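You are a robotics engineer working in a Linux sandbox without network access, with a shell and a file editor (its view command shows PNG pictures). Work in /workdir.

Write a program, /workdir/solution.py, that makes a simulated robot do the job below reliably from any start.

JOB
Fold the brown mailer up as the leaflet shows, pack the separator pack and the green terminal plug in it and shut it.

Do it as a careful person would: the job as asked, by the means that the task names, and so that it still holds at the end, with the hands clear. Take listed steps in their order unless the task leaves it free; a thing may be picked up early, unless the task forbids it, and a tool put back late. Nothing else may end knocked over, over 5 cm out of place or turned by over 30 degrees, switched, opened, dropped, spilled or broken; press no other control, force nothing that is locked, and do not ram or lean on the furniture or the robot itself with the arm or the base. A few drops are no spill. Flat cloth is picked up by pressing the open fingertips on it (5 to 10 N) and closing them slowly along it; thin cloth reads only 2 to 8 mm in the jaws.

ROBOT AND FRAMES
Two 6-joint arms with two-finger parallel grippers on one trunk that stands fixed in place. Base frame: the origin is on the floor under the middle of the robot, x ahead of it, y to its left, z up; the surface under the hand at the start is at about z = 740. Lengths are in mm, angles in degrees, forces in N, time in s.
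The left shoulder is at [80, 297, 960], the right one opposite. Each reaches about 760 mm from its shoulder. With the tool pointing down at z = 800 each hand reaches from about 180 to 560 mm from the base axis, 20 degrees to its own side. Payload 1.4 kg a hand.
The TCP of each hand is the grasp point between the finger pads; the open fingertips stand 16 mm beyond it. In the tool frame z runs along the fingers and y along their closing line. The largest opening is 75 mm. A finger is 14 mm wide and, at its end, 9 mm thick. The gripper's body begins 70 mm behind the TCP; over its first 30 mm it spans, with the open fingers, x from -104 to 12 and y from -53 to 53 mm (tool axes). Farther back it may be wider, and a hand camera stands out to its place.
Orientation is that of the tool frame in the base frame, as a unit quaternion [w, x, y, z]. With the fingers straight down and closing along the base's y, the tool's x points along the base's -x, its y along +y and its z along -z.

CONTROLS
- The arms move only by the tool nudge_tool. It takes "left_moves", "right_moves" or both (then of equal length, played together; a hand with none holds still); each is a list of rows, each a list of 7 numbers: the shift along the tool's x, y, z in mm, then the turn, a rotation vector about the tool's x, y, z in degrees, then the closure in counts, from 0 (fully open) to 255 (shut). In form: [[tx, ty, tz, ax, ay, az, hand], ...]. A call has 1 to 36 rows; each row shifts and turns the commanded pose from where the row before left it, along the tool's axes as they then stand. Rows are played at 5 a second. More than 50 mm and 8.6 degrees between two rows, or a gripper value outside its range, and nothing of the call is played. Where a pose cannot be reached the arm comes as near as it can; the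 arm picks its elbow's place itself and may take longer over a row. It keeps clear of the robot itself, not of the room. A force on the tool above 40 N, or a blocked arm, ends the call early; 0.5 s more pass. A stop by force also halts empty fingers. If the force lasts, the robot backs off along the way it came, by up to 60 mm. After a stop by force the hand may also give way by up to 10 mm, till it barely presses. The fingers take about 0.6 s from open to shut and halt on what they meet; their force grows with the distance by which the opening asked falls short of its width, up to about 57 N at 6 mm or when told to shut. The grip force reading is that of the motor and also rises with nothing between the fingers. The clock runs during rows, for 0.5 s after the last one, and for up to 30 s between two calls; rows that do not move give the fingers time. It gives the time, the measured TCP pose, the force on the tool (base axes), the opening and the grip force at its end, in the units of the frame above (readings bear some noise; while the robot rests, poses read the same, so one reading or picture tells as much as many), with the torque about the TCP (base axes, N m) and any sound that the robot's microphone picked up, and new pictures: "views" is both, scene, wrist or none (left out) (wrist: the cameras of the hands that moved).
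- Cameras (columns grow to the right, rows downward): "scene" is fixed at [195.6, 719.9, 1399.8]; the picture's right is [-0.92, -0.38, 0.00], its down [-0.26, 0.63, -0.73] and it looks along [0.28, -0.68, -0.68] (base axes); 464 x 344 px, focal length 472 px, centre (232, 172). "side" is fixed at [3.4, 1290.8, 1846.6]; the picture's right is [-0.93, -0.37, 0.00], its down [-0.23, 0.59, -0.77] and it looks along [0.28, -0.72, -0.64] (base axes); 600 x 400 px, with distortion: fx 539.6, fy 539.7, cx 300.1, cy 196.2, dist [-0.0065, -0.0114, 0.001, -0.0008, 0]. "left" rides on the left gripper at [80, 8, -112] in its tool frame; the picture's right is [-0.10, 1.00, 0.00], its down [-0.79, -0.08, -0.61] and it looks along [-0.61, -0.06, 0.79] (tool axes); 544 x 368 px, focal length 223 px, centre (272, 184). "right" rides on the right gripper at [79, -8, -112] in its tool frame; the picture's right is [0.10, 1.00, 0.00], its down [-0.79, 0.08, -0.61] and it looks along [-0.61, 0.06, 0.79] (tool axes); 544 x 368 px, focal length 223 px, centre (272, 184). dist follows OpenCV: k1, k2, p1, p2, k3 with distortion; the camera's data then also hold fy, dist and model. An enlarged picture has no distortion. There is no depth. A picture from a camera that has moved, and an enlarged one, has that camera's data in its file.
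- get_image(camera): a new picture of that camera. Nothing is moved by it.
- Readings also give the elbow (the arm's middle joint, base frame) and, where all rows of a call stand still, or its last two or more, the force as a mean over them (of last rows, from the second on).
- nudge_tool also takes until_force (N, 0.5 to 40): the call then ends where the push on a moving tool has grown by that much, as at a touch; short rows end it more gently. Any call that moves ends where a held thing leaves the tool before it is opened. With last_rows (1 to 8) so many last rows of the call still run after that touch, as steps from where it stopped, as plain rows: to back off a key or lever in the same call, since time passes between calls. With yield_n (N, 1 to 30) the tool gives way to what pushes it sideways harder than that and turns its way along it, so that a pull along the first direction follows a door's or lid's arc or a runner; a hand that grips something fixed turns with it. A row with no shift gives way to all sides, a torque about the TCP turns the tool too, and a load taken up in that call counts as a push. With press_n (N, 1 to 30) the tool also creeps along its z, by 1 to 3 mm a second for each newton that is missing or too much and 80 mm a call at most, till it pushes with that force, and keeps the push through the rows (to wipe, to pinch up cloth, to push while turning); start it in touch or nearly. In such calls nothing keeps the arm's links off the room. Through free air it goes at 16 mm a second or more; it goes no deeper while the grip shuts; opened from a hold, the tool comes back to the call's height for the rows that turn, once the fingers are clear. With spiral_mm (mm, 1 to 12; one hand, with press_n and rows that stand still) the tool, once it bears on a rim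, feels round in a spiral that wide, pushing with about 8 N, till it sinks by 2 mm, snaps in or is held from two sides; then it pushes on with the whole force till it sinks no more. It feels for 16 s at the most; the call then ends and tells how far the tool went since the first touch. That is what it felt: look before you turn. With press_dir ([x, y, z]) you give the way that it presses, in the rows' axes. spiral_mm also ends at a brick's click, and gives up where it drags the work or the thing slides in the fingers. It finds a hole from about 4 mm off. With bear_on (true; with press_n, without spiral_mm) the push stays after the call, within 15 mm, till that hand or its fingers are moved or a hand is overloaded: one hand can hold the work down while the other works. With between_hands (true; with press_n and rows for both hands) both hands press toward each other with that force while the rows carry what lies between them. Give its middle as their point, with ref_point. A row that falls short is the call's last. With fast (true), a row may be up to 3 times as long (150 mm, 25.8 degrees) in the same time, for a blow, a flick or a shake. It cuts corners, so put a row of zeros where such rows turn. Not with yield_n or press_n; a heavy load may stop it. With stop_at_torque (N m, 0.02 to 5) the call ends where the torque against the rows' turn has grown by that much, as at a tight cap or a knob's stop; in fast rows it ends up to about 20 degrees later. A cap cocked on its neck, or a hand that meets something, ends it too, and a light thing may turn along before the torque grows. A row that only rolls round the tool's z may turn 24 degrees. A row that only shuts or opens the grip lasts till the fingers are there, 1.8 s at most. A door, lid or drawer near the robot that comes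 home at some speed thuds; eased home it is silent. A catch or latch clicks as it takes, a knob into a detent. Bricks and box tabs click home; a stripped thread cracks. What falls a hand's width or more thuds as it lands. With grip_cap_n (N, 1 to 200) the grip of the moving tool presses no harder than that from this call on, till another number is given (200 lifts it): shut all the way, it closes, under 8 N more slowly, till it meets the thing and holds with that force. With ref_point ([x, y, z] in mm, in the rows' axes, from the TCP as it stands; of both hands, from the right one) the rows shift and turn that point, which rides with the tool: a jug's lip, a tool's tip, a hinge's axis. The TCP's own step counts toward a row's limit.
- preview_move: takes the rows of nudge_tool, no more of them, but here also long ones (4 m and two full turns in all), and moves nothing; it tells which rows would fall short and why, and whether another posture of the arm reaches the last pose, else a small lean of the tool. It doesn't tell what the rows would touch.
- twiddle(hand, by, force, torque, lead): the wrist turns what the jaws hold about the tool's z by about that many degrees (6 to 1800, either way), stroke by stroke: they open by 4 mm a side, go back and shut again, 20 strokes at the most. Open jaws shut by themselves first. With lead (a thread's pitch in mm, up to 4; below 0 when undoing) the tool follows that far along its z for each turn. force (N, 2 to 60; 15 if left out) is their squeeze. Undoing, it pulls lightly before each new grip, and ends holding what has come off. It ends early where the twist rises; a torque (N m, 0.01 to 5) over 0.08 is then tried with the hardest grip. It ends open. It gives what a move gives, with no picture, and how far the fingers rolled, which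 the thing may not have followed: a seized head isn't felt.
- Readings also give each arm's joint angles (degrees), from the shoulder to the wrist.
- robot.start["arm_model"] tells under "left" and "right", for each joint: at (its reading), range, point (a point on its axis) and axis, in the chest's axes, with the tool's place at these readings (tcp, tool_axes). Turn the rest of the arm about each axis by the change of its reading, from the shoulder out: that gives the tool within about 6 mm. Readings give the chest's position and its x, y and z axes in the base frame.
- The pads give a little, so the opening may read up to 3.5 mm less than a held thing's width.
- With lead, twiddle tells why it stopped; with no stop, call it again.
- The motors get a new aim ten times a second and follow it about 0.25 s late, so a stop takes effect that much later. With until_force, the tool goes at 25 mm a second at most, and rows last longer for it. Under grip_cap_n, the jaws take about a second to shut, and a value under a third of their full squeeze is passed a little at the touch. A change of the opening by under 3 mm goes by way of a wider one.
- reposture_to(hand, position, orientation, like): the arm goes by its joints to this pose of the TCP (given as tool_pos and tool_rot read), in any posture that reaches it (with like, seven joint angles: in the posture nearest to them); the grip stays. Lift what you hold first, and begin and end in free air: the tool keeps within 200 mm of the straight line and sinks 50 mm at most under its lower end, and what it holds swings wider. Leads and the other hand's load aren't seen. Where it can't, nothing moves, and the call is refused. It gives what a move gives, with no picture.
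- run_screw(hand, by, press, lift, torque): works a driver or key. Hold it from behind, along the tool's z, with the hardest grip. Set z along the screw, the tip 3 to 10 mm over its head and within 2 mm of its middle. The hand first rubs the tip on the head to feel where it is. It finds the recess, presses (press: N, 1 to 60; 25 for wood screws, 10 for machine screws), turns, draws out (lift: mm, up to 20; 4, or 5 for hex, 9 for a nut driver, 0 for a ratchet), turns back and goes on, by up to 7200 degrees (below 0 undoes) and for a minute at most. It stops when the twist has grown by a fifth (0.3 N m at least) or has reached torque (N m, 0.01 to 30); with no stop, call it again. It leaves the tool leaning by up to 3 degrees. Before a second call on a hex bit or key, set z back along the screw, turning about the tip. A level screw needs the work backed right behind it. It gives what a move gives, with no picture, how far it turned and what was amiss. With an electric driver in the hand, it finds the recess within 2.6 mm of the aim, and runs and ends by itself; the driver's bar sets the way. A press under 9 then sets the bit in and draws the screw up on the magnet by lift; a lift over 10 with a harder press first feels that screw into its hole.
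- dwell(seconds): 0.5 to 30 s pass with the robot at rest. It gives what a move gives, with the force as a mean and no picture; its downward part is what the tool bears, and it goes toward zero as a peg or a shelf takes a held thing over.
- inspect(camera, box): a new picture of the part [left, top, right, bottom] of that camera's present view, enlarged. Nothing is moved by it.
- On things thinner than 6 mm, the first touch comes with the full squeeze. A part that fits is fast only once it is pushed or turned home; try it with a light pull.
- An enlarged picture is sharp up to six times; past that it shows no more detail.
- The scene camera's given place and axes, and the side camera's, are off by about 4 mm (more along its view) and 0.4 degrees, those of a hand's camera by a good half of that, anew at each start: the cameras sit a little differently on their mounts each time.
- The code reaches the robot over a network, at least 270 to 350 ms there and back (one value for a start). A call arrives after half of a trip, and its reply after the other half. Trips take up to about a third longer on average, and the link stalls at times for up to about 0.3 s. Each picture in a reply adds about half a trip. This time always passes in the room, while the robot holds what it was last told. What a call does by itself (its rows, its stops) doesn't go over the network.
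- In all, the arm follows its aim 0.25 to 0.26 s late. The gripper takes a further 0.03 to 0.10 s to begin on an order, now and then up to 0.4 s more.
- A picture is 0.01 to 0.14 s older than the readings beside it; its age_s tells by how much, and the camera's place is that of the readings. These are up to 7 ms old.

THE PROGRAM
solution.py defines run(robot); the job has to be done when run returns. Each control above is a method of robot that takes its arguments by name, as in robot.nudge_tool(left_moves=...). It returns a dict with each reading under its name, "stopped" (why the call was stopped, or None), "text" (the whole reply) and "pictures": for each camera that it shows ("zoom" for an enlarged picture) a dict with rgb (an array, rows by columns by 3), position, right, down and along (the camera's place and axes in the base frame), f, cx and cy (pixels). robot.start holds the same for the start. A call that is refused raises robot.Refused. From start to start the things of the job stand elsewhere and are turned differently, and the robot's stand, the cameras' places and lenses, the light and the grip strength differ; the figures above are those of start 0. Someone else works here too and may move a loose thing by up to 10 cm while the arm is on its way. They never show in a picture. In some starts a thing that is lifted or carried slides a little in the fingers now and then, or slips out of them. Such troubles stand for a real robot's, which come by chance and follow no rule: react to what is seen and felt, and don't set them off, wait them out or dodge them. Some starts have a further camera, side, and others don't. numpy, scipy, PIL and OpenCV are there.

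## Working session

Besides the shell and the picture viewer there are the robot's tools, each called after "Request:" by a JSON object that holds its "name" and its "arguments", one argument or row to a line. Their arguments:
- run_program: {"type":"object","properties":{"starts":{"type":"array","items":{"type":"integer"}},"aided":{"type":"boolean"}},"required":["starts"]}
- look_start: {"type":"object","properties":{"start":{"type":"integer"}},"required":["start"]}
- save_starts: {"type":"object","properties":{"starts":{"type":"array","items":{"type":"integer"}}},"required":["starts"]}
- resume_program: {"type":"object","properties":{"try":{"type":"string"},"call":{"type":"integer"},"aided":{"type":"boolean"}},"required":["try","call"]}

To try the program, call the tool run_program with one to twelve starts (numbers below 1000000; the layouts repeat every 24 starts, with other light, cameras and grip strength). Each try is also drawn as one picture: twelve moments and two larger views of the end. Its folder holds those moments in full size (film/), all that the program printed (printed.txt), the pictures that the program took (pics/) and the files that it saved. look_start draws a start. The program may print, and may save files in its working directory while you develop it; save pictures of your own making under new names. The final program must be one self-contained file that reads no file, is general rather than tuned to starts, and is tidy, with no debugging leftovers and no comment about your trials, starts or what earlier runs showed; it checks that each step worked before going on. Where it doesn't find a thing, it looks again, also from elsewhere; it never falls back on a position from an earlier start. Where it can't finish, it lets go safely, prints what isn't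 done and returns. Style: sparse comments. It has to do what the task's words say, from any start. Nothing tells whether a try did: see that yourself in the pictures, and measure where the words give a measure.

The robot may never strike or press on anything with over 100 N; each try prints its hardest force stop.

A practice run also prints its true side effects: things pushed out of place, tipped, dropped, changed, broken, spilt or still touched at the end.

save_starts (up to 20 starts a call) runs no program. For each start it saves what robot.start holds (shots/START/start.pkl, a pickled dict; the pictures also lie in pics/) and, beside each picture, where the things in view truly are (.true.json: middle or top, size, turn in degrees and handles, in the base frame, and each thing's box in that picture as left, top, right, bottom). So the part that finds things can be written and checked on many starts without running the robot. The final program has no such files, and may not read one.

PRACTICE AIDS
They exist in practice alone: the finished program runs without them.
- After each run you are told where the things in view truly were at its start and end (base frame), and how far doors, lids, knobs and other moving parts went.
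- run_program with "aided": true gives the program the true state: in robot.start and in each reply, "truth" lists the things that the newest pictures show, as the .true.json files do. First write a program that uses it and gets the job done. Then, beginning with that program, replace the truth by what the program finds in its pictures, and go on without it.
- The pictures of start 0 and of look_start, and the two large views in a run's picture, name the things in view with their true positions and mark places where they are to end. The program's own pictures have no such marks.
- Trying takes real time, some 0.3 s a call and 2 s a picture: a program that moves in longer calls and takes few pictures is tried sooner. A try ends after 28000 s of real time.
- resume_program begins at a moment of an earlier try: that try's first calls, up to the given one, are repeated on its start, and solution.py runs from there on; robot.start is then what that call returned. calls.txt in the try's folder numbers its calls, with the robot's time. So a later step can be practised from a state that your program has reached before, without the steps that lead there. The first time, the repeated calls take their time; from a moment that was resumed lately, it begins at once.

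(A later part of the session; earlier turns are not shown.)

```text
truly, parts that move: brown mailer left front ear turns from 90 (shut) to 0 (open) degrees: -0 at the start, -11.7 to 171.5 on the way, 89.5 at the end; brown mailer left wall top turns from 90 (shut) to 0 (open) degrees: 0 at the start, 0 to 89.5 on the way, 87.2 at the end; brown mailer front wall turns from 90 (shut) to 0 (open) degrees: 0 at the start, 0 to 146.7 on the way, 91.3 at the end; brown mailer left outer wall turns from 90 (shut) to 0 (open) degrees: -0 at the start, -0.2 to 90.4 on the way, 89.6 at the end; brown mailer left inner wall turns from 90 (shut) to 0 (open) degrees: 0 at the start, -0.1 to 126.6 on the way, 92.1 at the end; brown mailer left back ear turns from 90 (shut) to 0 (open) degrees: 0 at the start, 0 to 172 on the way, 89.5 at the end; brown mailer right front ear turns from 90 (shut) to 0 (open) degrees: -0 at the start, -11.7 to 159.6 on the way, 89.5 at the end; brown mailer back wall turns from 90 (shut) to 0 (open) degrees: -0 at the start, -0.4 to 90.3 on the way, 89.1 at the end
The mailer is folded, packed and shut.

start 98: the program ran to its end; ended at 1362 s after 914 calls; force stops 1, the hardest at 40 N; side effects: none; picture: runs/093_start98/film.png
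truly, at the start (base frame, mm): brown mailer middle [412.0, -16.0, 741.0], turned 70.0 degrees; separator pack middle [369.0, 322.0, 749.0], turned -143.0 degrees; brown mailer inside top [408.0, -14.0, 742.0], turned 70.0 degrees; green terminal plug middle [483.0, -297.0, 749.0], turned 92.0 degrees; brown mailer left back ear middle [299.0, -88.0, 741.0], turned to 0.0 degrees (shut 90.0, open 0.0); brown mailer right back ear middle [372.0, 113.0, 741.0], turned to 0.0 degrees (shut 90.0, open 0.0); brown mailer left outer wall middle [373.0, -125.0, 741.0], turned to -0.0 degrees (shut 90.0, open 0.0); brown mailer left wall top middle [362.0, -155.0, 741.0], turned to 0.0 degrees (shut 90.0, open 0.0); brown mailer right lid wing middle [289.0, 135.0, 741.0], turned to 0.0 degrees (shut 90.0, open 0.0); brown mailer left inner wall middle [351.0, -185.0, 741.0], turned to 0.0 degrees (shut 90.0, open 0.0); brown mailer left lid wing middle [221.0, -53.0, 741.0], turned to 0.0 degrees (shut 90.0, open 0.0); brown mailer right wall top middle [463.0, 124.0, 741.0], turned to 0.0 degrees (shut 90.0, open 0.0); brown mailer right outer wall middle [452.0, 93.0, 741.0], turned to -0.0 degrees (shut 90.0, open 0.0); brown mailer right inner wall middle [474.0, 153.0, 741.0], turned to 0.0 degrees (shut 90.0, open 0.0); brown mailer back wall middle [334.0, 13.0, 741.0], turned to -0.0 degrees (shut 90.0, open 0.0); brown mailer left front ear middle [453.0, -144.0, 741.0], turned to -0.0 degrees (shut 90.0, open 0.0)
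truly, at the end (base frame, mm): brown mailer middle [455.0, -97.0, 741.0], turned -36.0 degrees; separator pack middle [437.0, -86.0, 751.0], turned -127.0 degrees; brown mailer inside top [457.0, -93.0, 742.0], turned -36.0 degrees; green terminal plug middle [480.0, -115.0, 751.0], turned -127.0 degrees; brown mailer left wall top middle [387.0, -47.0, 801.0], turned to 86.2 degrees (shut 90.0, open 0.0); brown mailer left lid wing middle [394.0, -51.0, 777.0], turned to 94.3 degrees (shut 90.0, open 0.0); brown mailer left outer wall middle [385.0, -46.0, 771.0], turned to 89.6 degrees (shut 90.0, open 0.0); brown mailer left inner wall middle [390.0, -49.0, 772.0], turned to 93.1 degrees (shut 90.0, open 0.0); brown mailer left back ear middle [405.0, -23.0, 769.0], turned to 89.5 degrees (shut 90.0, open 0.0); brown mailer left front ear middle [370.0, -71.0, 769.0], turned to 89.5 degrees (shut 90.0, open 0.0); brown mailer front wall middle [423.0, -139.0, 771.0], turned to 90.7 degrees (shut 90.0, open 0.0); brown mailer right front ear middle [504.0, -170.0, 769.0], turned to 89.5 degrees (shut 90.0, open 0.0); brown mailer tuck flap middle [424.0, -138.0, 770.0], turned to 87.2 degrees (shut 90.0, open 0.0); brown mailer right wall top middle [522.0, -146.0, 801.0], turned to 84.1 degrees (shut 90.0, open 0.0); brown mailer lid middle [455.0, -95.0, 799.0], turned to 92.3 degrees (shut 90.0, open 0.0); brown mailer right lid wing middle [515.0, -140.0, 777.0], turned to 97.8 degrees (shut 90.0, open 0.0)
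truly, parts that move: brown mailer left back ear turns from 90 (shut) to 0 (open) degrees: 0 at the start, 0 to 172 on the way, 89.5 at the end; brown mailer right back ear turns from 90 (shut) to 0 (open) degrees: 0 at the start, 0 to 172 on the way, 89.5 at the end; brown mailer left outer wall turns from 90 (shut) to 0 (open) degrees: -0 at the start, -0.5 to 90.5 on the way, 89.6 at the end; brown mailer left wall top turns from 90 (shut) to 0 (open) degrees: 0 at the start, -1.2 to 88.1 on the way, 86.2 at the end; brown mailer right lid wing turns from 90 (shut) to 0 (open) degrees: 0 at the start, 0 to 164.4 on the way, 97.8 at the end; brown mailer left inner wall turns from 90 (shut) to 0 (open) degrees: 0 at the start, -0.5 to 128.5 on the way, 93.1 at the end; brown mailer left lid wing turns from 90 (shut) to 0 (open) degrees: 0 at the start, -1.4 to 162.7 on the way, 94.3 at the end; brown mailer right wall top turns from 90 (shut) to 0 (open) degrees: 0 at the start, -0.1 to 87.8 on the way, 84.1 at the end
The mailer is folded, packed and shut.

start 99: the program ran to its end; ended at 1199 s after 805 calls; force stops 0; side effects: none; picture: runs/093_start99/film.png
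truly, at the start (base frame, mm): brown mailer middle [353.0, -88.0, 741.0], turned -74.0 degrees; separator pack middle [385.0, 239.0, 749.0], turned -57.0 degrees; brown mailer inside top [357.0, -86.0, 742.0], turned -74.0 degrees; green terminal plug middle [540.0, -348.0, 749.0], turned -56.0 degrees; brown mailer right inner wall middle [403.0, -261.0, 741.0], turned to 0.0 degrees (shut 90.0, open 0.0); brown mailer left inner wall middle [303.0, 86.0, 741.0], turned to 0.0 degrees (shut 90.0, open 0.0); brown mailer right front ear middle [304.0, -213.0, 741.0], turned to -0.0 degrees (shut 90.0, open 0.0); brown mailer right wall top middle [394.0, -230.0, 741.0], turned to 0.0 degrees (shut 90.0, open 0.0); brown mailer left wall top middle [312.0, 55.0, 741.0], turned to 0.0 degrees (shut 90.0, open 0.0); brown mailer right outer wall middle [385.0, -199.0, 741.0], turned to -0.0 degrees (shut 90.0, open 0.0)
truly, at the end (base frame, mm): brown mailer middle [490.0, -98.0, 741.0], turned -37.0 degrees; separator pack middle [468.0, -80.0, 751.0], turned 49.0 degrees; brown mailer inside top [493.0, -94.0, 742.0], turned -37.0 degrees; brown mailer left wall top middle [423.0, -47.0, 801.0], turned to 86.8 degrees (shut 90.0, open 0.0); brown mailer left lid wing middle [430.0, -51.0, 778.0], turned to 92.4 degrees (shut 90.0, open 0.0); brown mailer left outer wall middle [421.0, -46.0, 771.0], turned to 89.6 degrees (shut 90.0, open 0.0); brown mailer left inner wall middle [426.0, -49.0, 772.0], turned to 92.5 degrees (shut 90.0, open 0.0); brown mailer left back ear middle [442.0, -23.0, 770.0], turned to 89.5 degrees (shut 90.0, open 0.0); brown mailer front wall middle [459.0, -140.0, 771.0], turned to 91.3 degrees (shut 90.0, open 0.0); brown mailer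 left front ear middle [406.0, -71.0, 769.0], turned to 89.5 degrees (shut 90.0, open 0.0); brown mailer tuck flap middle [460.0, -138.0, 773.0], turned to 87.9 degrees (shut 90.0, open 0.0); brown mailer lid middle [492.0, -96.0, 800.0], turned to 91.7 degrees (shut 90.0, open 0.0); brown mailer right wall top middle [557.0, -148.0, 801.0], turned to 83.7 degrees (shut 90.0, open 0.0); brown mailer right lid wing middle [551.0, -141.0, 778.0], turned to 96.6 degrees (shut 90.0, open 0.0); brown mailer right inner wall middle [555.0, -146.0, 772.0], turned to 95.6 degrees (shut 90.0, open 0.0); brown mailer right outer wall middle [559.0, -149.0, 771.0], turned to 89.6 degrees (shut 90.0, open 0.0)
truly, parts that move: brown mailer right inner wall turns from 90 (shut) to 0 (open) degrees: 0 at the start, 0 to 128.3 on the way, 95.6 at the end; brown mailer left inner wall turns from 90 (shut) to 0 (open) degrees: 0 at the start, -0.6 to 130 on the way, 92.5 at the end; brown mailer right front ear turns from 90 (shut) to 0 (open) degrees: -0 at the start, -10.3 to 157.4 on the way, 89.5 at the end; brown mailer right wall top turns from 90 (shut) to 0 (open) degrees: 0 at the start, -1.2 to 87.5 on the way, 83.7 at the end; brown mailer left wall top turns from 90 (shut) to 0 (open) degrees: 0 at the start, 0 to 88.7 on the way, 86.8 at the end; brown mailer right outer wall turns from 90 (shut) to 0 (open) degrees: -0 at the start, -0.9 to 90.4 on the way, 89.6 at the end; brown mailer left outer wall turns from 90 (shut) to 0 (open) degrees: -0 at the start, -0.4 to 90.4 on the way, 89.6 at the end; brown mailer left back ear turns from 90 (shut) to 0 (open) degrees: 0 at the start, 0 to 172 on the way, 89.5 at the end
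The mailer is folded, packed and shut.

start 100: the program ran to its end; ended at 1170 s after 788 calls; force stops 0; side effects: none; picture: runs/093_start100/film.png
truly, at the start (base frame, mm): brown mailer middle [442.0, -9.0, 741.0], turned -110.0 degrees; separator pack middle [488.0, 365.0, 749.0], turned -32.0 degrees; brown mailer inside top [446.0, -11.0, 742.0], turned -110.0 degrees; green terminal plug middle [474.0, -227.0, 749.0], turned 5.0 degrees; brown mailer left front ear middle [403.0, 120.0, 741.0], turned to -0.0 degrees (shut 90.0, open 0.0); brown mailer front wall middle [364.0, 20.0, 741.0], turned to 0.0 degrees (shut 90.0, open 0.0); brown mailer left outer wall middle [483.0, 100.0, 741.0], turned to -0.0 degrees (shut 90.0, open 0.0); brown mailer left wall top middle [494.0, 130.0, 741.0], turned to 0.0 degrees (shut 90.0, open 0.0); brown mailer left inner wall middle [505.0, 160.0, 741.0], turned to 0.0 degrees (shut 90.0, open 0.0); brown mailer right front ear middle [328.0, -81.0, 741.0], turned to -0.0 degrees (shut 90.0, open 0.0); brown mailer left back ear middle [556.0, 62.0, 741.0], turned to 0.0 degrees (shut 90.0, open 0.0); brown mailer right outer wall middle [401.0, -118.0, 741.0], turned to -0.0 degrees (shut 90.0, open 0.0); brown mailer back wall middle [520.0, -38.0, 741.0], turned to -0.0 degrees (shut 90.0, open 0.0); brown mailer right wall top middle [390.0, -148.0, 741.0], turned to 0.0 degrees (shut 90.0, open 0.0); brown mailer right inner wall middle [379.0, -178.0, 741.0], turned to 0.0 degrees (shut 90.0, open 0.0); brown mailer right back ear middle [481.0, -138.0, 741.0], turned to 0.0 degrees (shut 90.0, open 0.0)
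truly, at the end (base frame, mm): brown mailer middle [494.0, -84.0, 741.0], turned -34.0 degrees; separator pack middle [476.0, -70.0, 751.0], turned 55.0 degrees; brown mailer inside top [496.0, -80.0, 742.0], turned -34.0 degrees; green terminal plug middle [518.0, -100.0, 751.0], turned 58.0 degrees; brown mailer left wall top middle [424.0, -37.0, 801.0], turned to 86.3 degrees (shut 90.0, open 0.0); brown mailer left lid wing middle [431.0, -41.0, 778.0], turned to 95.0 degrees (shut 90.0, open 0.0); brown mailer left outer wall middle [422.0, -36.0, 771.0], turned to 89.6 degrees (shut 90.0, open 0.0); brown mailer left inner wall middle [426.0, -39.0, 772.0], turned to 93.0 degrees (shut 90.0, open 0.0); brown mailer left back ear middle [441.0, -12.0, 770.0], turned to 89.5 degrees (shut 90.0, open 0.0); brown mailer tuck flap middle [465.0, -126.0, 773.0], turned to 88.3 degrees (shut 90.0, open 0.0); brown mailer front wall middle [464.0, -127.0, 771.0], turned to 91.3 degrees (shut 90.0, open 0.0); brown mailer left front ear middle [408.0, -61.0, 769.0], turned to 89.5 degrees (shut 90.0, open 0.0); brown mailer right front ear middle [547.0, -155.0, 769.0], turned to 89.5 degrees (shut 90.0, open 0.0); brown mailer lid middle [495.0, -82.0, 801.0], turned to 91.2 degrees (shut 90.0, open 0.0); brown mailer right wall top middle [563.0, -130.0, 801.0], turned to 84.2 degrees (shut 90.0, open 0.0); brown mailer right lid wing middle [556.0, -124.0, 778.0], turned to 98.4 degrees (shut 90.0, open 0.0)
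truly, parts that move: brown mailer left front ear turns from 90 (shut) to 0 (open) degrees: -0 at the start, -11.5 to 172 on the way, 89.5 at the end; brown mailer front wall turns from 90 (shut) to 0 (open) degrees: 0 at the start, 0 to 146.6 on the way, 91.3 at the end; brown mailer left outer wall turns from 90 (shut) to 0 (open) degrees: -0 at the start, -0.2 to 90.5 on the way, 89.6 at the end; brown mailer left wall top turns from 90 (shut) to 0 (open) degrees: 0 at the start, 0 to 88.2 on the way, 86.3 at the end; brown mailer left inner wall turns from 90 (shut) to 0 (open) degrees: 0 at the start, -0.3 to 131 on the way, 93 at the end; brown mailer right front ear turns from 90 (shut) to 0 (open) degrees: -0 at the start, -11.5 to 160.2 on the way, 89.5 at the end; brown mailer left back ear turns from 90 (shut) to 0 (open) degrees: 0 at the start, 0 to 172 on the way, 89.5 at the end; brown mailer right outer wall turns from 90 (shut) to 0 (open) degrees: -0 at the start, -0.5 to 90.4 on the way, 89.6 at the end
The mailer is folded, packed and shut.

start 101: the program ran to its end; ended at 1348 s after 864 calls; force stops 0; side effects: none; picture: runs/093_start101/film.png
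truly, at the start (base frame, mm): brown mailer middle [318.0, -19.0, 741.0], turned 23.0 degrees; separator pack middle [451.0, 201.0, 749.0], turned 121.0 degrees; brown mailer inside top [316.0, -15.0, 742.0], turned 23.0 degrees; green terminal plug middle [334.0, -290.0, 749.0], turned 95.0 degrees; brown mailer front wall middle [351.0, -95.0, 741.0], turned to 0.0 degrees (shut 90.0, open 0.0); brown mailer left front ear middle [252.0, -136.0, 741.0], turned to -0.0 degrees (shut 90.0, open 0.0); brown mailer right front ear middle [448.0, -51.0, 741.0], turned to -0.0 degrees (shut 90.0, open 0.0); brown mailer left outer wall middle [211.0, -65.0, 741.0], turned to -0.0 degrees (shut 90.0, open 0.0); brown mailer left wall top middle [182.0, -78.0, 741.0], turned to -0.0 degrees (shut 90.0, open 0.0); brown mailer right outer wall middle [424.0, 27.0, 741.0], turned to -0.0 degrees (shut 90.0, open 0.0); brown mailer left inner wall middle [152.0, -90.0, 741.0], turned to -0.0 degrees (shut 90.0, open 0.0); brown mailer right wall top middle [454.0, 40.0, 741.0], turned to 0.0 degrees (shut 90.0, open 0.0); brown mailer back wall middle [284.0, 58.0, 741.0], turned to -0.0 degrees (shut 90.0, open 0.0); brown mailer left back ear middle [187.0, 14.0, 741.0], turned to 0.0 degrees (shut 90.0, open 0.0); brown mailer right inner wall middle [483.0, 53.0, 741.0], turned to 0.0 degrees (shut 90.0, open 0.0); brown mailer right back ear middle [383.0, 99.0, 741.0], turned to 0.0 degrees (shut 90.0, open 0.0)
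truly, at the end (base frame, mm): brown mailer middle [466.0, -98.0, 741.0], turned -34.0 degrees; separator pack middle [445.0, -87.0, 751.0], turned -127.0 degrees; brown mailer inside top [468.0, -95.0, 742.0], turned -34.0 degrees; green terminal plug middle [488.0, -114.0, 751.0], turned -122.0 degrees; brown mailer left wall top middle [397.0, -51.0, 801.0], turned to 86.7 degrees (shut 90.0, open 0.0); brown mailer left lid wing middle [404.0, -55.0, 779.0], turned to 94.7 degrees (shut 90.0, open 0.0); brown mailer left outer wall middle [395.0, -50.0, 771.0], turned to 89.6 degrees (shut 90.0, open 0.0); brown mailer left inner wall middle [399.0, -53.0, 772.0], turned to 92.6 degrees (shut 90.0, open 0.0); brown mailer left back ear middle [414.0, -26.0, 770.0], turned to 89.5 degrees (shut 90.0, open 0.0); brown mailer left front ear middle [380.0, -75.0, 769.0], turned to 89.5 degrees (shut 90.0, open 0.0); brown mailer tuck flap middle [437.0, -140.0, 774.0], turned to 88.7 degrees (shut 90.0, open 0.0); brown mailer front wall middle [436.0, -142.0, 771.0], turned to 91.3 degrees (shut 90.0, open 0.0); brown mailer right front ear middle [518.0, -170.0, 769.0], turned to 89.5 degrees (shut 90.0, open 0.0); brown mailer lid middle [467.0, -96.0, 801.0], turned to 90.9 degrees (shut 90.0, open 0.0); brown mailer right wall top middle [535.0, -145.0, 801.0], turned to 83.8 degrees (shut 90.0, open 0.0); brown mailer right lid wing middle [528.0, -140.0, 779.0], turned to 96.6 degrees (shut 90.0, open 0.0)
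truly, parts that move: brown mailer front wall turns from 90 (shut) to 0 (open) degrees: 0 at the start, 0 to 146.4 on the way, 91.3 at the end; brown mailer left front ear turns from 90 (shut) to 0 (open) degrees: -0 at the start, -11 to 168.7 on the way, 89.5 at the end; brown mailer right front ear turns from 90 (shut) to 0 (open) degrees: -0 at the start, -11 to 158.5 on the way, 89.5 at the end; brown mailer left outer wall turns from 90 (shut) to 0 (open) degrees: -0 at the start, -0.5 to 90.4 on the way, 89.6 at the end; brown mailer left wall top turns from 90 (shut) to 0 (open) degrees: -0 at the start, -0.1 to 88.8 on the way, 86.7 at the end; brown mailer right outer wall turns from 90 (shut) to 0 (open) degrees: -0 at the start, -0.5 to 90.4 on the way, 89.6 at the end; brown mailer left inner wall turns from 90 (shut) to 0 (open) degrees: -0 at the start, -0.5 to 127.6 on the way, 92.6 at the end; brown mailer right wall top turns from 90 (shut) to 0 (open) degrees: 0 at the start, 0 to 87.5 on the way, 83.8 at the end
The mailer is folded, packed and shut.

start 102: the program ran to its end; ended at 1333 s after 872 calls; force stops 0; side effects: none; picture: runs/093_start102/film.png
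truly, at the start (base frame, mm): brown mailer middle [440.0, -86.0, 741.0], turned -84.0 degrees; separator pack middle [561.0, 171.0, 749.0], turned -100.0 degrees; brown mailer inside top [444.0, -85.0, 742.0], turned -84.0 degrees; green terminal plug middle [341.0, -320.0, 749.0], turned -149.0 degrees; brown mailer right front ear middle [371.0, -201.0, 741.0], turned to -0.0 degrees (shut 90.0, open 0.0); brown mailer front wall middle [358.0, -95.0, 741.0], turned to 0.0 degrees (shut 90.0, open 0.0); brown mailer right outer wall middle [453.0, -201.0, 741.0], turned to -0.0 degrees (shut 90.0, open 0.0); brown mailer right wall top middle [457.0, -233.0, 741.0], turned to 0.0 degrees (shut 90.0, open 0.0); brown mailer right inner wall middle [460.0, -265.0, 741.0], turned to 0.0 degrees (shut 90.0, open 0.0); brown mailer right back ear middle [534.0, -183.0, 741.0], turned to 0.0 degrees (shut 90.0, open 0.0); brown mailer left front ear middle [347.0, 11.0, 741.0], turned to -0.0 degrees (shut 90.0, open 0.0); brown mailer back wall middle [523.0, -77.0, 741.0], turned to -0.0 degrees (shut 90.0, open 0.0); brown mailer left outer wall middle [428.0, 29.0, 741.0], turned to -0.0 degrees (shut 90.0, open 0.0); brown mailer left wall top middle [424.0, 61.0, 741.0], turned to 0.0 degrees (shut 90.0, open 0.0); brown mailer right lid wing middle [617.0, -167.0, 741.0], turned to 0.0 degrees (shut 90.0, open 0.0); brown mailer left back ear middle [510.0, 29.0, 741.0], turned to 0.0 degrees (shut 90.0, open 0.0)
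truly, at the end (base frame, mm): brown mailer middle [464.0, -83.0, 741.0], turned -33.0 degrees; separator pack middle [445.0, -70.0, 751.0], turned 57.0 degrees; brown mailer inside top [466.0, -80.0, 742.0], turned -33.0 degrees; green terminal plug middle [488.0, -98.0, 751.0], turned -122.0 degrees; brown mailer left wall top middle [393.0, -38.0, 801.0], turned to 86.0 degrees (shut 90.0, open 0.0); brown mailer left lid wing middle [401.0, -43.0, 779.0], turned to 96.8 degrees (shut 90.0, open 0.0); brown mailer left outer wall middle [392.0, -36.0, 771.0], turned to 89.6 degrees (shut 90.0, open 0.0); brown mailer left inner wall middle [396.0, -39.0, 772.0], turned to 93.3 degrees (shut 90.0, open 0.0); brown mailer left back ear middle [410.0, -13.0, 769.0], turned to 89.5 degrees (shut 90.0, open 0.0); brown mailer left front ear middle [377.0, -63.0, 769.0], turned to 89.5 degrees (shut 90.0, open 0.0); brown mailer tuck flap middle [436.0, -126.0, 774.0], turned to 89.9 degrees (shut 90.0, open 0.0); brown mailer front wall middle [435.0, -128.0, 771.0], turned to 89.9 degrees (shut 90.0, open 0.0); brown mailer right front ear middle [518.0, -154.0, 769.0], turned to 89.5 degrees (shut 90.0, open 0.0); brown mailer lid middle [464.0, -82.0, 801.0], turned to 89.7 degrees (shut 90.0, open 0.0); brown mailer right wall top middle [534.0, -128.0, 801.0], turned to 84.4 degrees (shut 90.0, open 0.0); brown mailer right lid wing middle [526.0, -124.0, 779.0], turned to 97.3 degrees (shut 90.0, open 0.0)
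truly, parts that move: brown mailer right front ear turns from 90 (shut) to 0 (open) degrees: -0 at the start, -11.4 to 159.1 on the way, 89.5 at the end; brown mailer front wall turns from 90 (shut) to 0 (open) degrees: 0 at the start, 0 to 146.6 on the way, 89.9 at the end; brown mailer right outer wall turns from 90 (shut) to 0 (open) degrees: -0 at the start, -0.4 to 90.4 on the way, 89.6 at the end; brown mailer right wall top turns from 90 (shut) to 0 (open) degrees: 0 at the start, 0 to 88 on the way, 84.4 at the end; brown mailer right inner wall turns from 90 (shut) to 0 (open) degrees: 0 at the start, 0 to 131.1 on the way, 94.9 at the end; brown mailer right back ear turns from 90 (shut) to 0 (open) degrees: 0 at the start, 0 to 172 on the way, 89.5 at the end; brown mailer left front ear turns from 90 (shut) to 0 (open) degrees: -0 at the start, -11.4 to 170 on the way, 89.5 at the end; brown mailer back wall turns from 90 (shut) to 0 (open) degrees: -0 at the start, -0.7 to 90.5 on the way, 90.4 at the end
The mailer is folded, packed and shut.

start 103: the program ran to its end; ended at 1355 s after 885 calls; force stops 0; side effects: none; picture: runs/093_start103/film.png
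truly, at the start (base frame, mm): brown mailer middle [469.0, -5.0, 741.0], turned 144.0 degrees; separator pack middle [357.0, 368.0, 749.0], turned 137.0 degrees; brown mailer inside top [467.0, -9.0, 742.0], turned 144.0 degrees; green terminal plug middle [442.0, -306.0, 749.0], turned 157.0 degrees; brown mailer right inner wall middle [322.0, 99.0, 741.0], turned to 0.0 degrees (shut 90.0, open 0.0); brown mailer right wall top middle [348.0, 81.0, 741.0], turned to 0.0 degrees (shut 90.0, open 0.0); brown mailer right outer wall middle [375.0, 62.0, 741.0], turned to -0.0 degrees (shut 90.0, open 0.0); brown mailer right lid wing middle [290.0, -83.0, 741.0], turned to 0.0 degrees (shut 90.0, open 0.0); brown mailer right front ear middle [430.0, 123.0, 741.0], turned to -0.0 degrees (shut 90.0, open 0.0); brown mailer right back ear middle [334.0, -10.0, 741.0], turned to 0.0 degrees (shut 90.0, open 0.0); brown mailer lid middle [372.0, -140.0, 741.0], turned to -0.0 degrees (shut 90.0, open 0.0); brown mailer tuck flap middle [326.0, -205.0, 741.0], turned to -0.0 degrees (shut 90.0, open 0.0); brown mailer back wall middle [420.0, -73.0, 741.0], turned to -0.0 degrees (shut 90.0, open 0.0); brown mailer front wall middle [517.0, 62.0, 741.0], turned to 0.0 degrees (shut 90.0, open 0.0); brown mailer left lid wing middle [453.0, -199.0, 741.0], turned to 0.0 degrees (shut 90.0, open 0.0); brown mailer left back ear middle [508.0, -134.0, 741.0], turned to 0.0 degrees (shut 90.0, open 0.0)
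truly, at the end (base frame, mm): brown mailer middle [470.0, -113.0, 741.0], turned -38.0 degrees; separator pack middle [448.0, -104.0, 751.0], turned -129.0 degrees; brown mailer inside top [472.0, -110.0, 742.0], turned -38.0 degrees; green terminal plug middle [489.0, -135.0, 751.0], turned -126.0 degrees; brown mailer left wall top middle [404.0, -62.0, 801.0], turned to 86.8 degrees (shut 90.0, open 0.0); brown mailer left lid wing middle [410.0, -66.0, 778.0], turned to 94.1 degrees (shut 90.0, open 0.0); brown mailer left outer wall middle [402.0, -60.0, 771.0], turned to 89.6 degrees (shut 90.0, open 0.0); brown mailer left inner wall middle [406.0, -64.0, 772.0], turned to 92.5 degrees (shut 90.0, open 0.0); brown mailer left back ear middle [422.0, -38.0, 770.0], turned to 89.5 degrees (shut 90.0, open 0.0); brown mailer tuck flap middle [438.0, -153.0, 773.0], turned to 88.2 degrees (shut 90.0, open 0.0); brown mailer front wall middle [437.0, -155.0, 771.0], turned to 91.3 degrees (shut 90.0, open 0.0); brown mailer left front ear middle [386.0, -85.0, 769.0], turned to 89.5 degrees (shut 90.0, open 0.0); brown mailer right front ear middle [517.0, -188.0, 769.0], turned to 89.5 degrees (shut 90.0, open 0.0); brown mailer lid middle [471.0, -112.0, 801.0], turned to 91.4 degrees (shut 90.0, open 0.0); brown mailer right wall top middle [536.0, -165.0, 801.0], turned to 83.8 degrees (shut 90.0, open 0.0); brown mailer right lid wing middle [530.0, -159.0, 778.0], turned to 94.7 degrees (shut 90.0, open 0.0)
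truly, parts that move: brown mailer right inner wall turns from 90 (shut) to 0 (open) degrees: 0 at the start, -0.1 to 128.2 on the way, 95.5 at the end; brown mailer right wall top turns from 90 (shut) to 0 (open) degrees: 0 at the start, -1.2 to 87.5 on the way, 83.8 at the end; brown mailer right outer wall turns from 90 (shut) to 0 (open) degrees: -0 at the start, -0.5 to 90.4 on the way, 89.6 at the end; brown mailer right lid wing turns from 90 (shut) to 0 (open) degrees: 0 at the start, 0 to 162.4 on the way, 94.7 at the end; brown mailer right front ear turns from 90 (shut) to 0 (open) degrees: -0 at the start, -10.8 to 160.1 on the way, 89.5 at the end; brown mailer right back ear turns from 90 (shut) to 0 (open) degrees: 0 at the start, 0 to 172 on the way, 89.5 at the end; brown mailer lid turns from 90 (shut) to 0 (open) degrees: -0 at the start, -2.1 to 97.3 on the way, 91.4 at the end; brown mailer tuck flap turns from 90 (shut) to 0 (open) degrees: -0 at the start, -0.1 to 104.3 on the way, 88.2 at the end
The mailer is folded, packed and shut.

start 104: the program ran to its end; ended at 1373 s after 942 calls; force stops 0; side effects: none; picture: runs/093_start104/film.png
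truly, at the start (base frame, mm): brown mailer middle [408.0, -68.0, 741.0], turned -111.0 degrees; separator pack middle [403.0, 297.0, 749.0], turned -116.0 degrees; brown mailer inside top [412.0, -69.0, 742.0], turned -111.0 degrees; green terminal plug middle [478.0, -288.0, 749.0], turned 170.0 degrees; brown mailer right wall top middle [356.0, -206.0, 741.0], turned to 0.0 degrees (shut 90.0, open 0.0); brown mailer right inner wall middle [344.0, -236.0, 741.0], turned to 0.0 degrees (shut 90.0, open 0.0); brown mailer right outer wall middle [367.0, -176.0, 741.0], turned to -0.0 degrees (shut 90.0, open 0.0); brown mailer right front ear middle [294.0, -139.0, 741.0], turned to -0.0 degrees (shut 90.0, open 0.0); brown mailer right back ear middle [447.0, -197.0, 741.0], turned to 0.0 degrees (shut 90.0, open 0.0); brown mailer front wall middle [330.0, -38.0, 741.0], turned to 0.0 degrees (shut 90.0, open 0.0); brown mailer back wall middle [486.0, -97.0, 741.0], turned to -0.0 degrees (shut 90.0, open 0.0); brown mailer right lid wing middle [529.0, -220.0, 741.0], turned to 0.0 degrees (shut 90.0, open 0.0); brown mailer left front ear middle [369.0, 61.0, 741.0], turned to -0.0 degrees (shut 90.0, open 0.0); brown mailer lid middle [563.0, -126.0, 741.0], turned to -0.0 degrees (shut 90.0, open 0.0); brown mailer left outer wall middle [449.0, 41.0, 741.0], turned to -0.0 degrees (shut 90.0, open 0.0); brown mailer left wall top middle [460.0, 71.0, 741.0], turned to 0.0 degrees (shut 90.0, open 0.0)
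truly, at the end (base frame, mm): brown mailer middle [475.0, -75.0, 741.0], turned -38.0 degrees; separator pack middle [461.0, -58.0, 751.0], turned -131.0 degrees; brown mailer inside top [477.0, -72.0, 742.0], turned -38.0 degrees; green terminal plug middle [497.0, -97.0, 751.0], turned -126.0 degrees; brown mailer left wall top middle [409.0, -24.0, 801.0], turned to 85.4 degrees (shut 90.0, open 0.0); brown mailer left lid wing middle [415.0, -28.0, 778.0], turned to 92.7 degrees (shut 90.0, open 0.0); brown mailer left outer wall middle [407.0, -22.0, 771.0], turned to 89.6 degrees (shut 90.0, open 0.0); brown mailer left inner wall middle [411.0, -26.0, 772.0], turned to 93.9 degrees (shut 90.0, open 0.0); brown mailer tuck flap middle [444.0, -115.0, 774.0], turned to 88.5 degrees (shut 90.0, open 0.0); brown mailer right front ear middle [523.0, -150.0, 769.0], turned to 89.5 degrees (shut 90.0, open 0.0); brown mailer front wall middle [443.0, -117.0, 771.0], turned to 91.3 degrees (shut 90.0, open 0.0); brown mailer left front ear middle [391.0, -47.0, 769.0], turned to 89.5 degrees (shut 90.0, open 0.0); brown mailer left back ear middle [427.0, 0.0, 770.0], turned to 89.5 degrees (shut 90.0, open 0.0); brown mailer right wall top middle [541.0, -126.0, 801.0], turned to 84.4 degrees (shut 90.0, open 0.0); brown mailer lid middle [476.0, -74.0, 801.0], turned to 91.1 degrees (shut 90.0, open 0.0); brown mailer right lid wing middle [535.0, -120.0, 778.0], turned to 96.3 degrees (shut 90.0, open 0.0)
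truly, parts that move: brown mailer right wall top turns from 90 (shut) to 0 (open) degrees: 0 at the start, 0 to 88.3 on the way, 84.4 at the end; brown mailer right inner wall turns from 90 (shut) to 0 (open) degrees: 0 at the start, 0 to 132.2 on the way, 94.9 at the end; brown mailer right outer wall turns from 90 (shut) to 0 (open) degrees: -0 at the start, -0.3 to 90.4 on the way, 89.6 at the end; brown mailer right front ear turns from 90 (shut) to 0 (open) degrees: -0 at the start, -11 to 157.5 on the way, 89.5 at the end; brown mailer right back ear turns from 90 (shut) to 0 (open) degrees: 0 at the start, 0 to 172 on the way, 89.5 at the end; brown mailer front wall turns from 90 (shut) to 0 (open) degrees: 0 at the start, 0 to 146.4 on the way, 91.3 at the end; brown mailer back wall turns from 90 (shut) to 0 (open) degrees: -0 at the start, -0.3 to 91.4 on the way, 89.1 at the end; brown mailer right lid wing turns from 90 (shut) to 0 (open) degrees: 0 at the start, -0.9 to 164.7 on the way, 96.3 at the end
The mailer is folded, packed and shut.

start 105: the program ran to its end; ended at 1320 s after 911 calls; force stops 0; side effects: none; picture: runs/093_start105/film.png
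truly, at the start (base frame, mm): brown mailer middle [478.0, 61.0, 741.0], turned 149.0 degrees; separator pack middle [482.0, 275.0, 749.0], turned 154.0 degrees; brown mailer inside top [475.0, 58.0, 742.0], turned 149.0 degrees; green terminal plug middle [466.0, -331.0, 749.0], turned -19.0 degrees; brown mailer right lid wing middle [306.0, -31.0, 741.0], turned to 0.0 degrees (shut 90.0, open 0.0); brown mailer tuck flap middle [352.0, -149.0, 741.0], turned to -0.0 degrees (shut 90.0, open 0.0); brown mailer lid middle [392.0, -81.0, 741.0], turned to -0.0 degrees (shut 90.0, open 0.0); brown mailer right back ear middle [344.0, 46.0, 741.0], turned to 0.0 degrees (shut 90.0, open 0.0); brown mailer back wall middle [435.0, -11.0, 741.0], turned to -0.0 degrees (shut 90.0, open 0.0); brown mailer left lid wing middle [478.0, -134.0, 741.0], turned to 0.0 degrees (shut 90.0, open 0.0); brown mailer right outer wall middle [378.0, 120.0, 741.0], turned to -0.0 degrees (shut 90.0, open 0.0); brown mailer right wall top middle [350.0, 137.0, 741.0], turned to 0.0 degrees (shut 90.0, open 0.0); brown mailer right inner wall middle [323.0, 153.0, 741.0], turned to 0.0 degrees (shut 90.0, open 0.0); brown mailer left back ear middle [527.0, -64.0, 741.0], turned to 0.0 degrees (shut 90.0, open 0.0); brown mailer right front ear middle [428.0, 186.0, 741.0], turned to -0.0 degrees (shut 90.0, open 0.0); brown mailer left outer wall middle [577.0, 1.0, 741.0], turned to -0.0 degrees (shut 90.0, open 0.0)
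truly, at the end (base frame, mm): brown mailer middle [490.0, -81.0, 741.0], turned -33.0 degrees; separator pack middle [472.0, -66.0, 751.0], turned -124.0 degrees; brown mailer inside top [492.0, -78.0, 742.0], turned -33.0 degrees; green terminal plug middle [514.0, -99.0, 751.0], turned 59.0 degrees; brown mailer left wall top middle [420.0, -36.0, 801.0], turned to 86.5 degrees (shut 90.0, open 0.0); brown mailer left lid wing middle [428.0, -39.0, 777.0], turned to 95.5 degrees (shut 90.0, open 0.0); brown mailer left outer wall middle [418.0, -34.0, 771.0], turned to 89.6 degrees (shut 90.0, open 0.0); brown mailer left inner wall middle [422.0, -37.0, 772.0], turned to 92.8 degrees (shut 90.0, open 0.0); brown mailer left back ear middle [436.0, -10.0, 770.0], turned to 89.5 degrees (shut 90.0, open 0.0); brown mailer left front ear middle [404.0, -60.0, 769.0], turned to 89.5 degrees (shut 90.0, open 0.0); brown mailer front wall middle [461.0, -126.0, 771.0], turned to 91.3 degrees (shut 90.0, open 0.0); brown mailer tuck flap middle [462.0, -124.0, 770.0], turned to 86.7 degrees (shut 90.0, open 0.0); brown mailer lid middle [491.0, -80.0, 799.0], turned to 92.8 degrees (shut 90.0, open 0.0); brown mailer right front ear middle [544.0, -152.0, 769.0], turned to 89.5 degrees (shut 90.0, open 0.0); brown mailer right wall top middle [560.0, -127.0, 801.0], turned to 86.2 degrees (shut 90.0, open 0.0); brown mailer right lid wing middle [554.0, -121.0, 777.0], turned to 95.8 degrees (shut 90.0, open 0.0)
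truly, parts that move: brown mailer right lid wing turns from 90 (shut) to 0 (open) degrees: 0 at the start, -4.1 to 165.4 on the way, 95.8 at the end; brown mailer tuck flap turns from 90 (shut) to 0 (open) degrees: -0 at the start, -0 to 106.1 on the way, 86.7 at the end; brown mailer lid turns from 90 (shut) to 0 (open) degrees: -0 at the start, -2.2 to 98.8 on the way, 92.8 at the end; brown mailer right back ear turns from 90 (shut) to 0 (open) degrees: 0 at the start, 0 to 169.7 on the way, 89.5 at the end; brown mailer back wall turns from 90 (shut) to 0 (open) degrees: -0 at the start, -0.5 to 90.2 on the way, 89.2 at the end; brown mailer left lid wing turns from 90 (shut) to 0 (open) degrees: 0 at the start, -10.1 to 163.1 on the way, 95.5 at the end; brown mailer right outer wall turns from 90 (shut) to 0 (open) degrees: -0 at the start, -0.2 to 90.4 on the way, 89.6 at the end; brown mailer right wall top turns from 90 (shut) to 0 (open) degrees: 0 at the start, 0 to 89.4 on the way, 86.2 at the end
The mailer is folded, packed and shut.

start 106: the program ran to its end; ended at 1161 s after 780 calls; force stops 0; side effects: none; picture: runs/093_start106/film.png
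truly, at the start (base frame, mm): brown mailer middle [430.0, 134.0, 741.0], turned -126.0 degrees; separator pack middle [579.0, 370.0, 749.0], turned 26.0 degrees; brown mailer inside top [434.0, 131.0, 742.0], turned -126.0 degrees; green terminal plug middle [475.0, -259.0, 749.0], turned 25.0 degrees; brown mailer left front ear middle [426.0, 268.0, 741.0], turned to -0.0 degrees (shut 90.0, open 0.0); brown mailer front wall middle [363.0, 182.0, 741.0], turned to 0.0 degrees (shut 90.0, open 0.0)
truly, at the end (base frame, mm): brown mailer middle [477.0, -81.0, 741.0], turned -32.0 degrees; separator pack middle [456.0, -70.0, 751.0], turned 56.0 degrees; brown mailer inside top [479.0, -78.0, 742.0], turned -32.0 degrees; green terminal plug middle [497.0, -98.0, 751.0], turned 58.0 degrees; brown mailer left wall top middle [406.0, -37.0, 801.0], turned to 86.0 degrees (shut 90.0, open 0.0); brown mailer left lid wing middle [413.0, -41.0, 779.0], turned to 95.5 degrees (shut 90.0, open 0.0); brown mailer left outer wall middle [404.0, -35.0, 771.0], turned to 89.6 degrees (shut 90.0, open 0.0); brown mailer left inner wall middle [408.0, -38.0, 772.0], turned to 93.3 degrees (shut 90.0, open 0.0); brown mailer tuck flap middle [450.0, -124.0, 774.0], turned to 89.0 degrees (shut 90.0, open 0.0); brown mailer front wall middle [448.0, -126.0, 771.0], turned to 91.0 degrees (shut 90.0, open 0.0); brown mailer left back ear middle [422.0, -11.0, 770.0], turned to 89.5 degrees (shut 90.0, open 0.0); brown mailer left front ear middle [390.0, -62.0, 769.0], turned to 89.5 degrees (shut 90.0, open 0.0); brown mailer right front ear middle [532.0, -151.0, 769.0], turned to 89.5 degrees (shut 90.0, open 0.0); brown mailer right wall top middle [548.0, -126.0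, 801.0], turned to 84.4 degrees (shut 90.0, open 0.0); brown mailer lid middle [478.0, -80.0, 801.0], turned to 90.6 degrees (shut 90.0, open 0.0); brown mailer right lid wing middle [541.0, -121.0, 779.0], turned to 95.3 degrees (shut 90.0, open 0.0)
truly, parts that move: brown mailer left front ear turns from 90 (shut) to 0 (open) degrees: -0 at the start, -11.3 to 167.9 on the way, 89.5 at the end; brown mailer front wall turns from 90 (shut) to 0 (open) degrees: 0 at the start, 0 to 146.5 on the way, 91 at the end; brown mailer right inner wall turns from 90 (shut) to 0 (open) degrees: 0 at the start, 0 to 130.4 on the way, 94.8 at the end; brown mailer right wall top turns from 90 (shut) to 0 (open) degrees: 0 at the start, 0 to 88.5 on the way, 84.4 at the end; brown mailer right back ear turns from 90 (shut) to 0 (open) degrees: 0 at the start, 0 to 172 on the way, 89.5 at the end; brown mailer right outer wall turns from 90 (shut) to 0 (open) degrees: -0 at the start, -0.2 to 90.4 on the way, 89.6 at the end; brown mailer left outer wall turns from 90 (shut) to 0 (open) degrees: -0 at the start, -0.1 to 90.4 on the way, 89.6 at the end; brown mailer left wall top turns from 90 (shut) to 0 (open) degrees: 0 at the start, 0 to 88.9 on the way, 86 at the end
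The mailer is folded, packed and shut.
```

View /workdir/runs/093_start99/film.png

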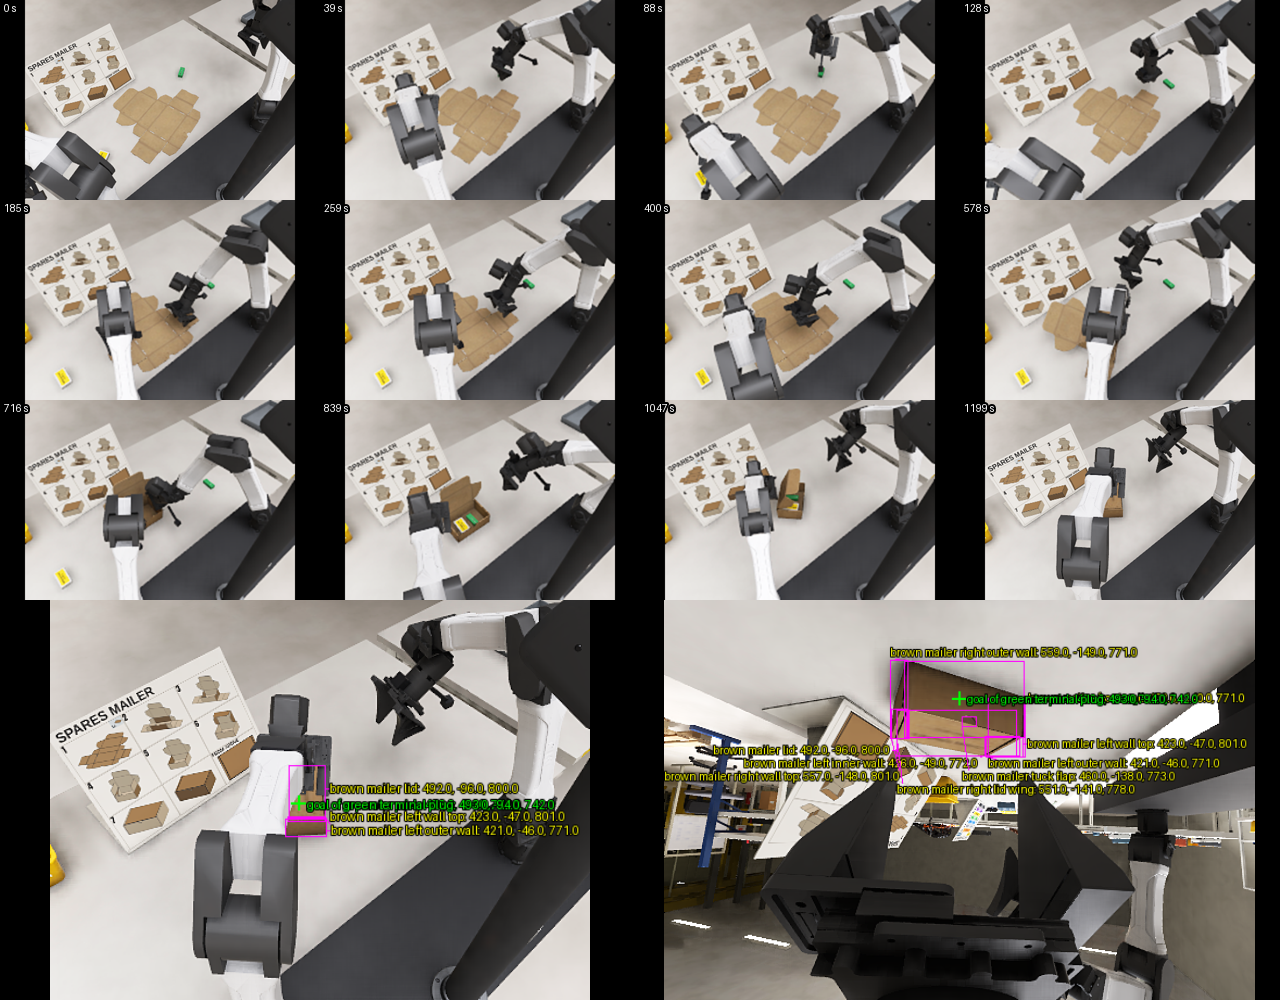

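```bash
cd /workdir; grep -v "preview_move$\|nudge_tool$\|get_image$\|dwell$" runs/093_start98/calls.txt | head -20; ls runs/093_start98/film; ls runs/093_start99/film
```

```text
219 296.8 s reposture_to
223 300.0 s reposture_to
550 826.3 s reposture_to
584 882.6 s reposture_to
597 897.9 s reposture_to
00_0s.png
01_50s.png
02_87s.png
03_145s.png
04_206s.png
05_321s.png
06_442s.png
07_648s.png
08_787s.png
09_970s.png
10_1137s.png
11_1362s.png
00_0s.png
01_39s.png
02_88s.png
03_128s.png
04_185s.png
05_259s.png
06_400s.png
07_578s.png
08_716s.png
09_839s.png
10_1047s.png
11_1199s.png
```

```bash
cd /workdir && sed -n 190,225p runs/093_start98/calls.txt | tr '\n' ';'; echo; ls runs/093_start98/pics | grep png | sed -n 35,70p | tr '\n' ' '; cat runs/093_start98/printed.txt | head; grep -n -B8 -A6 STOP runs/089_start114/log.txt | cut -c1-220 | head -40
```

```text
190 251.8 s preview_move;191 256.0 s nudge_tool;192 256.4 s preview_move;193 262.4 s nudge_tool;194 262.7 s get_image;195 263.5 s preview_move;196 265.1 s nudge_tool;197 266.2 s nudge_tool;198 266.6 s preview_move;199 270.9 s nudge_tool;200 271.2 s preview_move;201 272.8 s nudge_tool;202 273.2 s preview_move;203 275.6 s nudge_tool;204 275.9 s get_image;205 276.9 s preview_move;206 281.9 s nudge_tool;207 282.2 s preview_move;208 285.3 s nudge_tool;209 285.6 s get_image;210 286.3 s preview_move;211 287.9 s nudge_tool;212 289.0 s nudge_tool;213 289.4 s preview_move;214 290.8 s nudge_tool;215 291.1 s preview_move;216 292.8 s nudge_tool;217 293.1 s preview_move;218 295.8 s nudge_tool;219 296.8 s reposture_to;220 297.1 s get_image;221 298.0 s preview_move;222 299.0 s nudge_tool;223 300.0 s reposture_to;224 300.4 s preview_move;225 304.0 s nudge_tool;
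161_right.png 172_right.png 178_left.png 189_left.png 195_right.png 206_right.png 209_right.png 210_left.png 211_right.png 220_right.png 226_left.png 237_left.png 242_right.png 254_right.png 261_right.png 271_right.png 277_right.png 282_left.png 297_left.png 311_left.png 325_left.png 328_left.png 343_left.png 358_left.png 371_left.png 385_left.png 392_left.png 398_right.png 412_right.png 427_right.png 430_right.png 444_right.png 462_right.png 480_left.png 487_right.png 526_right.png The mailer is folded, packed and shut.
22-F err[0.2 2. ] -1.0 pred [12.8 -3. ] 4 at [295.3 108. ] -94
23-F err[-0.4 -1.7] -0.8 pred [0.6 3.7] -0 at [291.7 108.9] -93
24-   l (-138+60j) (-115+67j) 4 [-114.5   67.7   -0. ] [-2.3 -2.6  1.4] ([286, 90, 741], -91, 0)  w 0.0 0.0
25-F err[-1.8 -1. ] -0.4 pred [-0.9  1.6] -3 at [293.1  85.2] -92
26-F err[-1.8 -2.6] -0.7 pred [0.  1.6] 0 at [291.5  85.2] -92
27-   l (-215+0j) (-167+36j) 38 [-163.7   39.4    1.6] [-2.9 -3.7  2.9] ([302, 41, 741], -94, 0)  w 0.0 0.0
28-F err[-2.3 -2.4] -0.4 pred [-0.5  3.6] -1 at [307.2  36.6] -95
29-F err[-2.1  0.1] -0.4 pred [-0.1 -2.5] -0 at [309.7  36.3] -95
30:   STOP 156 stopped in row 3 (left hand): the force on the tool passed its limit at 40 N (the readings are from after the stop); the
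31-   stopped in row 3 (left hand): the force on the tool passed its limit at 40 N (the readings are from after the stop); the commanded pose is now the measured one ([302, 41, 741], -94, 0)  w 0.0 0.0
32-F err[-0.4 -1.4] -0.5 pred [-1.8  1.5] 0 at [308.   34.6] -95
33-F err[-0.5 -2. ] -0.5 pred [0.1 0.6] 0 at [307.4  34.8] -95
34-   l (-138-60j) (-114-54j) 27 [-115.4  -55.     3. ] [-4.5 -2.2  1.9] ([315, 21, 741], -92, 0)  w 0.0 0.0
35-F err[-1.4 -3. ] -0.3 pred [ 3.4 -1.9] 0 at [319.3  15.6] -93
36-F err[-1.2 -0.8] -0.3 pred [-0.3 -2.2] 0 at [321.5  15.2] -93
--
80-   over ([347, 52, 741], -44, 0) bw=31 fw=90 lbe=95 liw=20 rfe=161 riw=20 w 1.0 0.0 el[-3.9 -3.7 -0.8] F[ 2.3  0.2 10.8] er[-0.1  0.7 -5.2] F[ 4.4  5.8 -3.3]
81-L20 r 325 0.86 err[-3.2 -3.4] 0.1 | rfe=91 fw=91 | ([347, 52, 741], -44, 0) bw=31 fw=90 lbe=95 liw=20 riw=20
82-L21 l 227 0.77 err[-1.7 -4. ] 0.0 | bw=30 fw=90 | ([347, 52, 741], -44, 0) bw=31 fw=88 lbe=95 riw=20
83-L22 l 233 0.86 err[-1.9 -0.1] -0.3 | lbe=96 bw=30 | ([347, 52, 741], -44, 0) bw=31 fw=88 lbe=95 riw=20
84-L23 r 406 0.83 err[-1.9 -5.2] 0.2 | bw=84 l=-1 rbe=90 fw=87 rfe=90 | ([412, 16, 741], -92, 0) bw=85 fw=87 liw=20 l=-2 riw=20
85-MARK back call 484 t 675.5
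86-   up ([414, 16, 741], -91, 0) bw=86 riw=51 rwt=13 w 1.1 53.7 el[-4.4 -4.6  1.2] F[-0.1 -1.1 12.7] er[ 2.3 -2.2 -0.7] F[ 4.1 -3.5  2.7]
87-   over ([415, 16, 741], -91, 0) bw=86 riw=129 rwt=9 w 1.1 39.8 el[-4.5 -4.4  1.3] F[-0.7 -1.1 14. ] er[-2.4 -1.8 -0.4] F[ 2.9 -1.6  3.1]
88:   STOP 498 stopped in row 5 (right hand): the held thing left the tool; the commanded pose is now the measured one
89-   narrow ([416, 18, 741], -91, 0) bw=86 riw=126 rwt=52 w 1.1 9.5 el[-4.3 -3.6  0.8] F[-0.  -1.6 14. ] er[-3.1 -2.9  2.5] F[ 3.  -4.6  3.5]
90-L24 r 297 0.76 err[-2.  -4.9] -0.1 | row=52 | ([416, 18, 741], -91, 0) bw=86 fw=87 liw=20 riw=76 rwt=26
91-   up ([416, 18, 741], -91, 0) bw=86 riw=76 row=74 rwt=26 w 1.1 64.4 el[-4.1 -3.3  0.4] F[-0.4 -1.3 13. ] er[ 2.1 -0.7  0.5] F[ 2.8 -1.9  0.3]
92-   over ([417, 18, 741], -91, 0) bw=86 riw=107 rwt=34 w 1.1 39.8 el[-4.5 -3.3  0.5] F[-1.4 -1.7 13.6] er[-0.9 -2.7 -1.6] F[ 3.3 -2.5  2.7]
93-   narrow ([418, 19, 741], -91, 0) bw=87 riw=126 rwt=51 w 1.1 12.9 el[-5.6 -2.3  0.2] F[ 0.  -1.4 14.4] er[-1.2  0.5  0.2] F[ 1.  -3.2  2.9]
94-   SOUND 524 heard: click, click
95-   pressed 10 16 ([418, 19, 741], -91, 0) bw=87 w 1.1 9.4 el[-5.5 -2.3  0.1] F[-1.6 -1.9 13.7] er[-0.9 -0.8 -1.3] F[-2.1  1.  -4.2]
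96-L25 l 331 0.85 err[-0.9 -2.3] 0.2 | bw=86 l=1 lbe=93 fw=88 | ([418, 17, 741], -91, 0) bw=87 fw=87 liw=20 l=-2
97-   over ([418, 17, 741], -91, 0) bw=87 fw=87 lfe=167 w 0.0 5.8 el[-0.4  2.4 -0.8] F[ 2.4  4.3 -0.5] er[ 2.2 -4.7 -5.5] F[-0.2 -0.1 11.2]
98-L26 l 383 0.89 err[-0.5 -2.7] 0.2 | lfe=94 fw=88 | ([418, 17, 741], -91, 0) bw=87 fw=87 lfe=94 liw=20
99-   up ([418, 16, 741], -91, 0) lfe=94 liw=50 lwt=14 w 54.0 5.8 el[-1.3 -2.2 -0.1] F[-3.1 -3.4  2.2] er[ 3.4 -4.8 -5.7] F[ 0.2  0.3 10.7]
100-   over ([418, 16, 741], -91, 0) bw=86 liw=129 lwt=8 w 40.2 5.8 el[ 4.6 -2.  -0.2] F[-0.8 -2.1  3.1] er[ 3.5 -4.8 -5.7] F[ 0.2 -0.2 11.3]
101:   STOP 565 stopped in row 5 (left hand): the held thing left the tool; the commanded pose is now the measured one
102-   narrow ([418, 16, 741], -91, 0) bw=86 liw=127 lwt=49 w 10.2 5.8 el[5.2 0.6 4.2] F[-0.8 -2.6  3.4] er[ 3.6 -4.8 -5.8] F[-1.1  1.7  9.8]
103-L27 l 266 0.81 err[-0.1 -2. ] -0.1 | low=52 | ([418, 16, 741], -91, 0) bw=86 fw=87 liw=76 lwt=25
```

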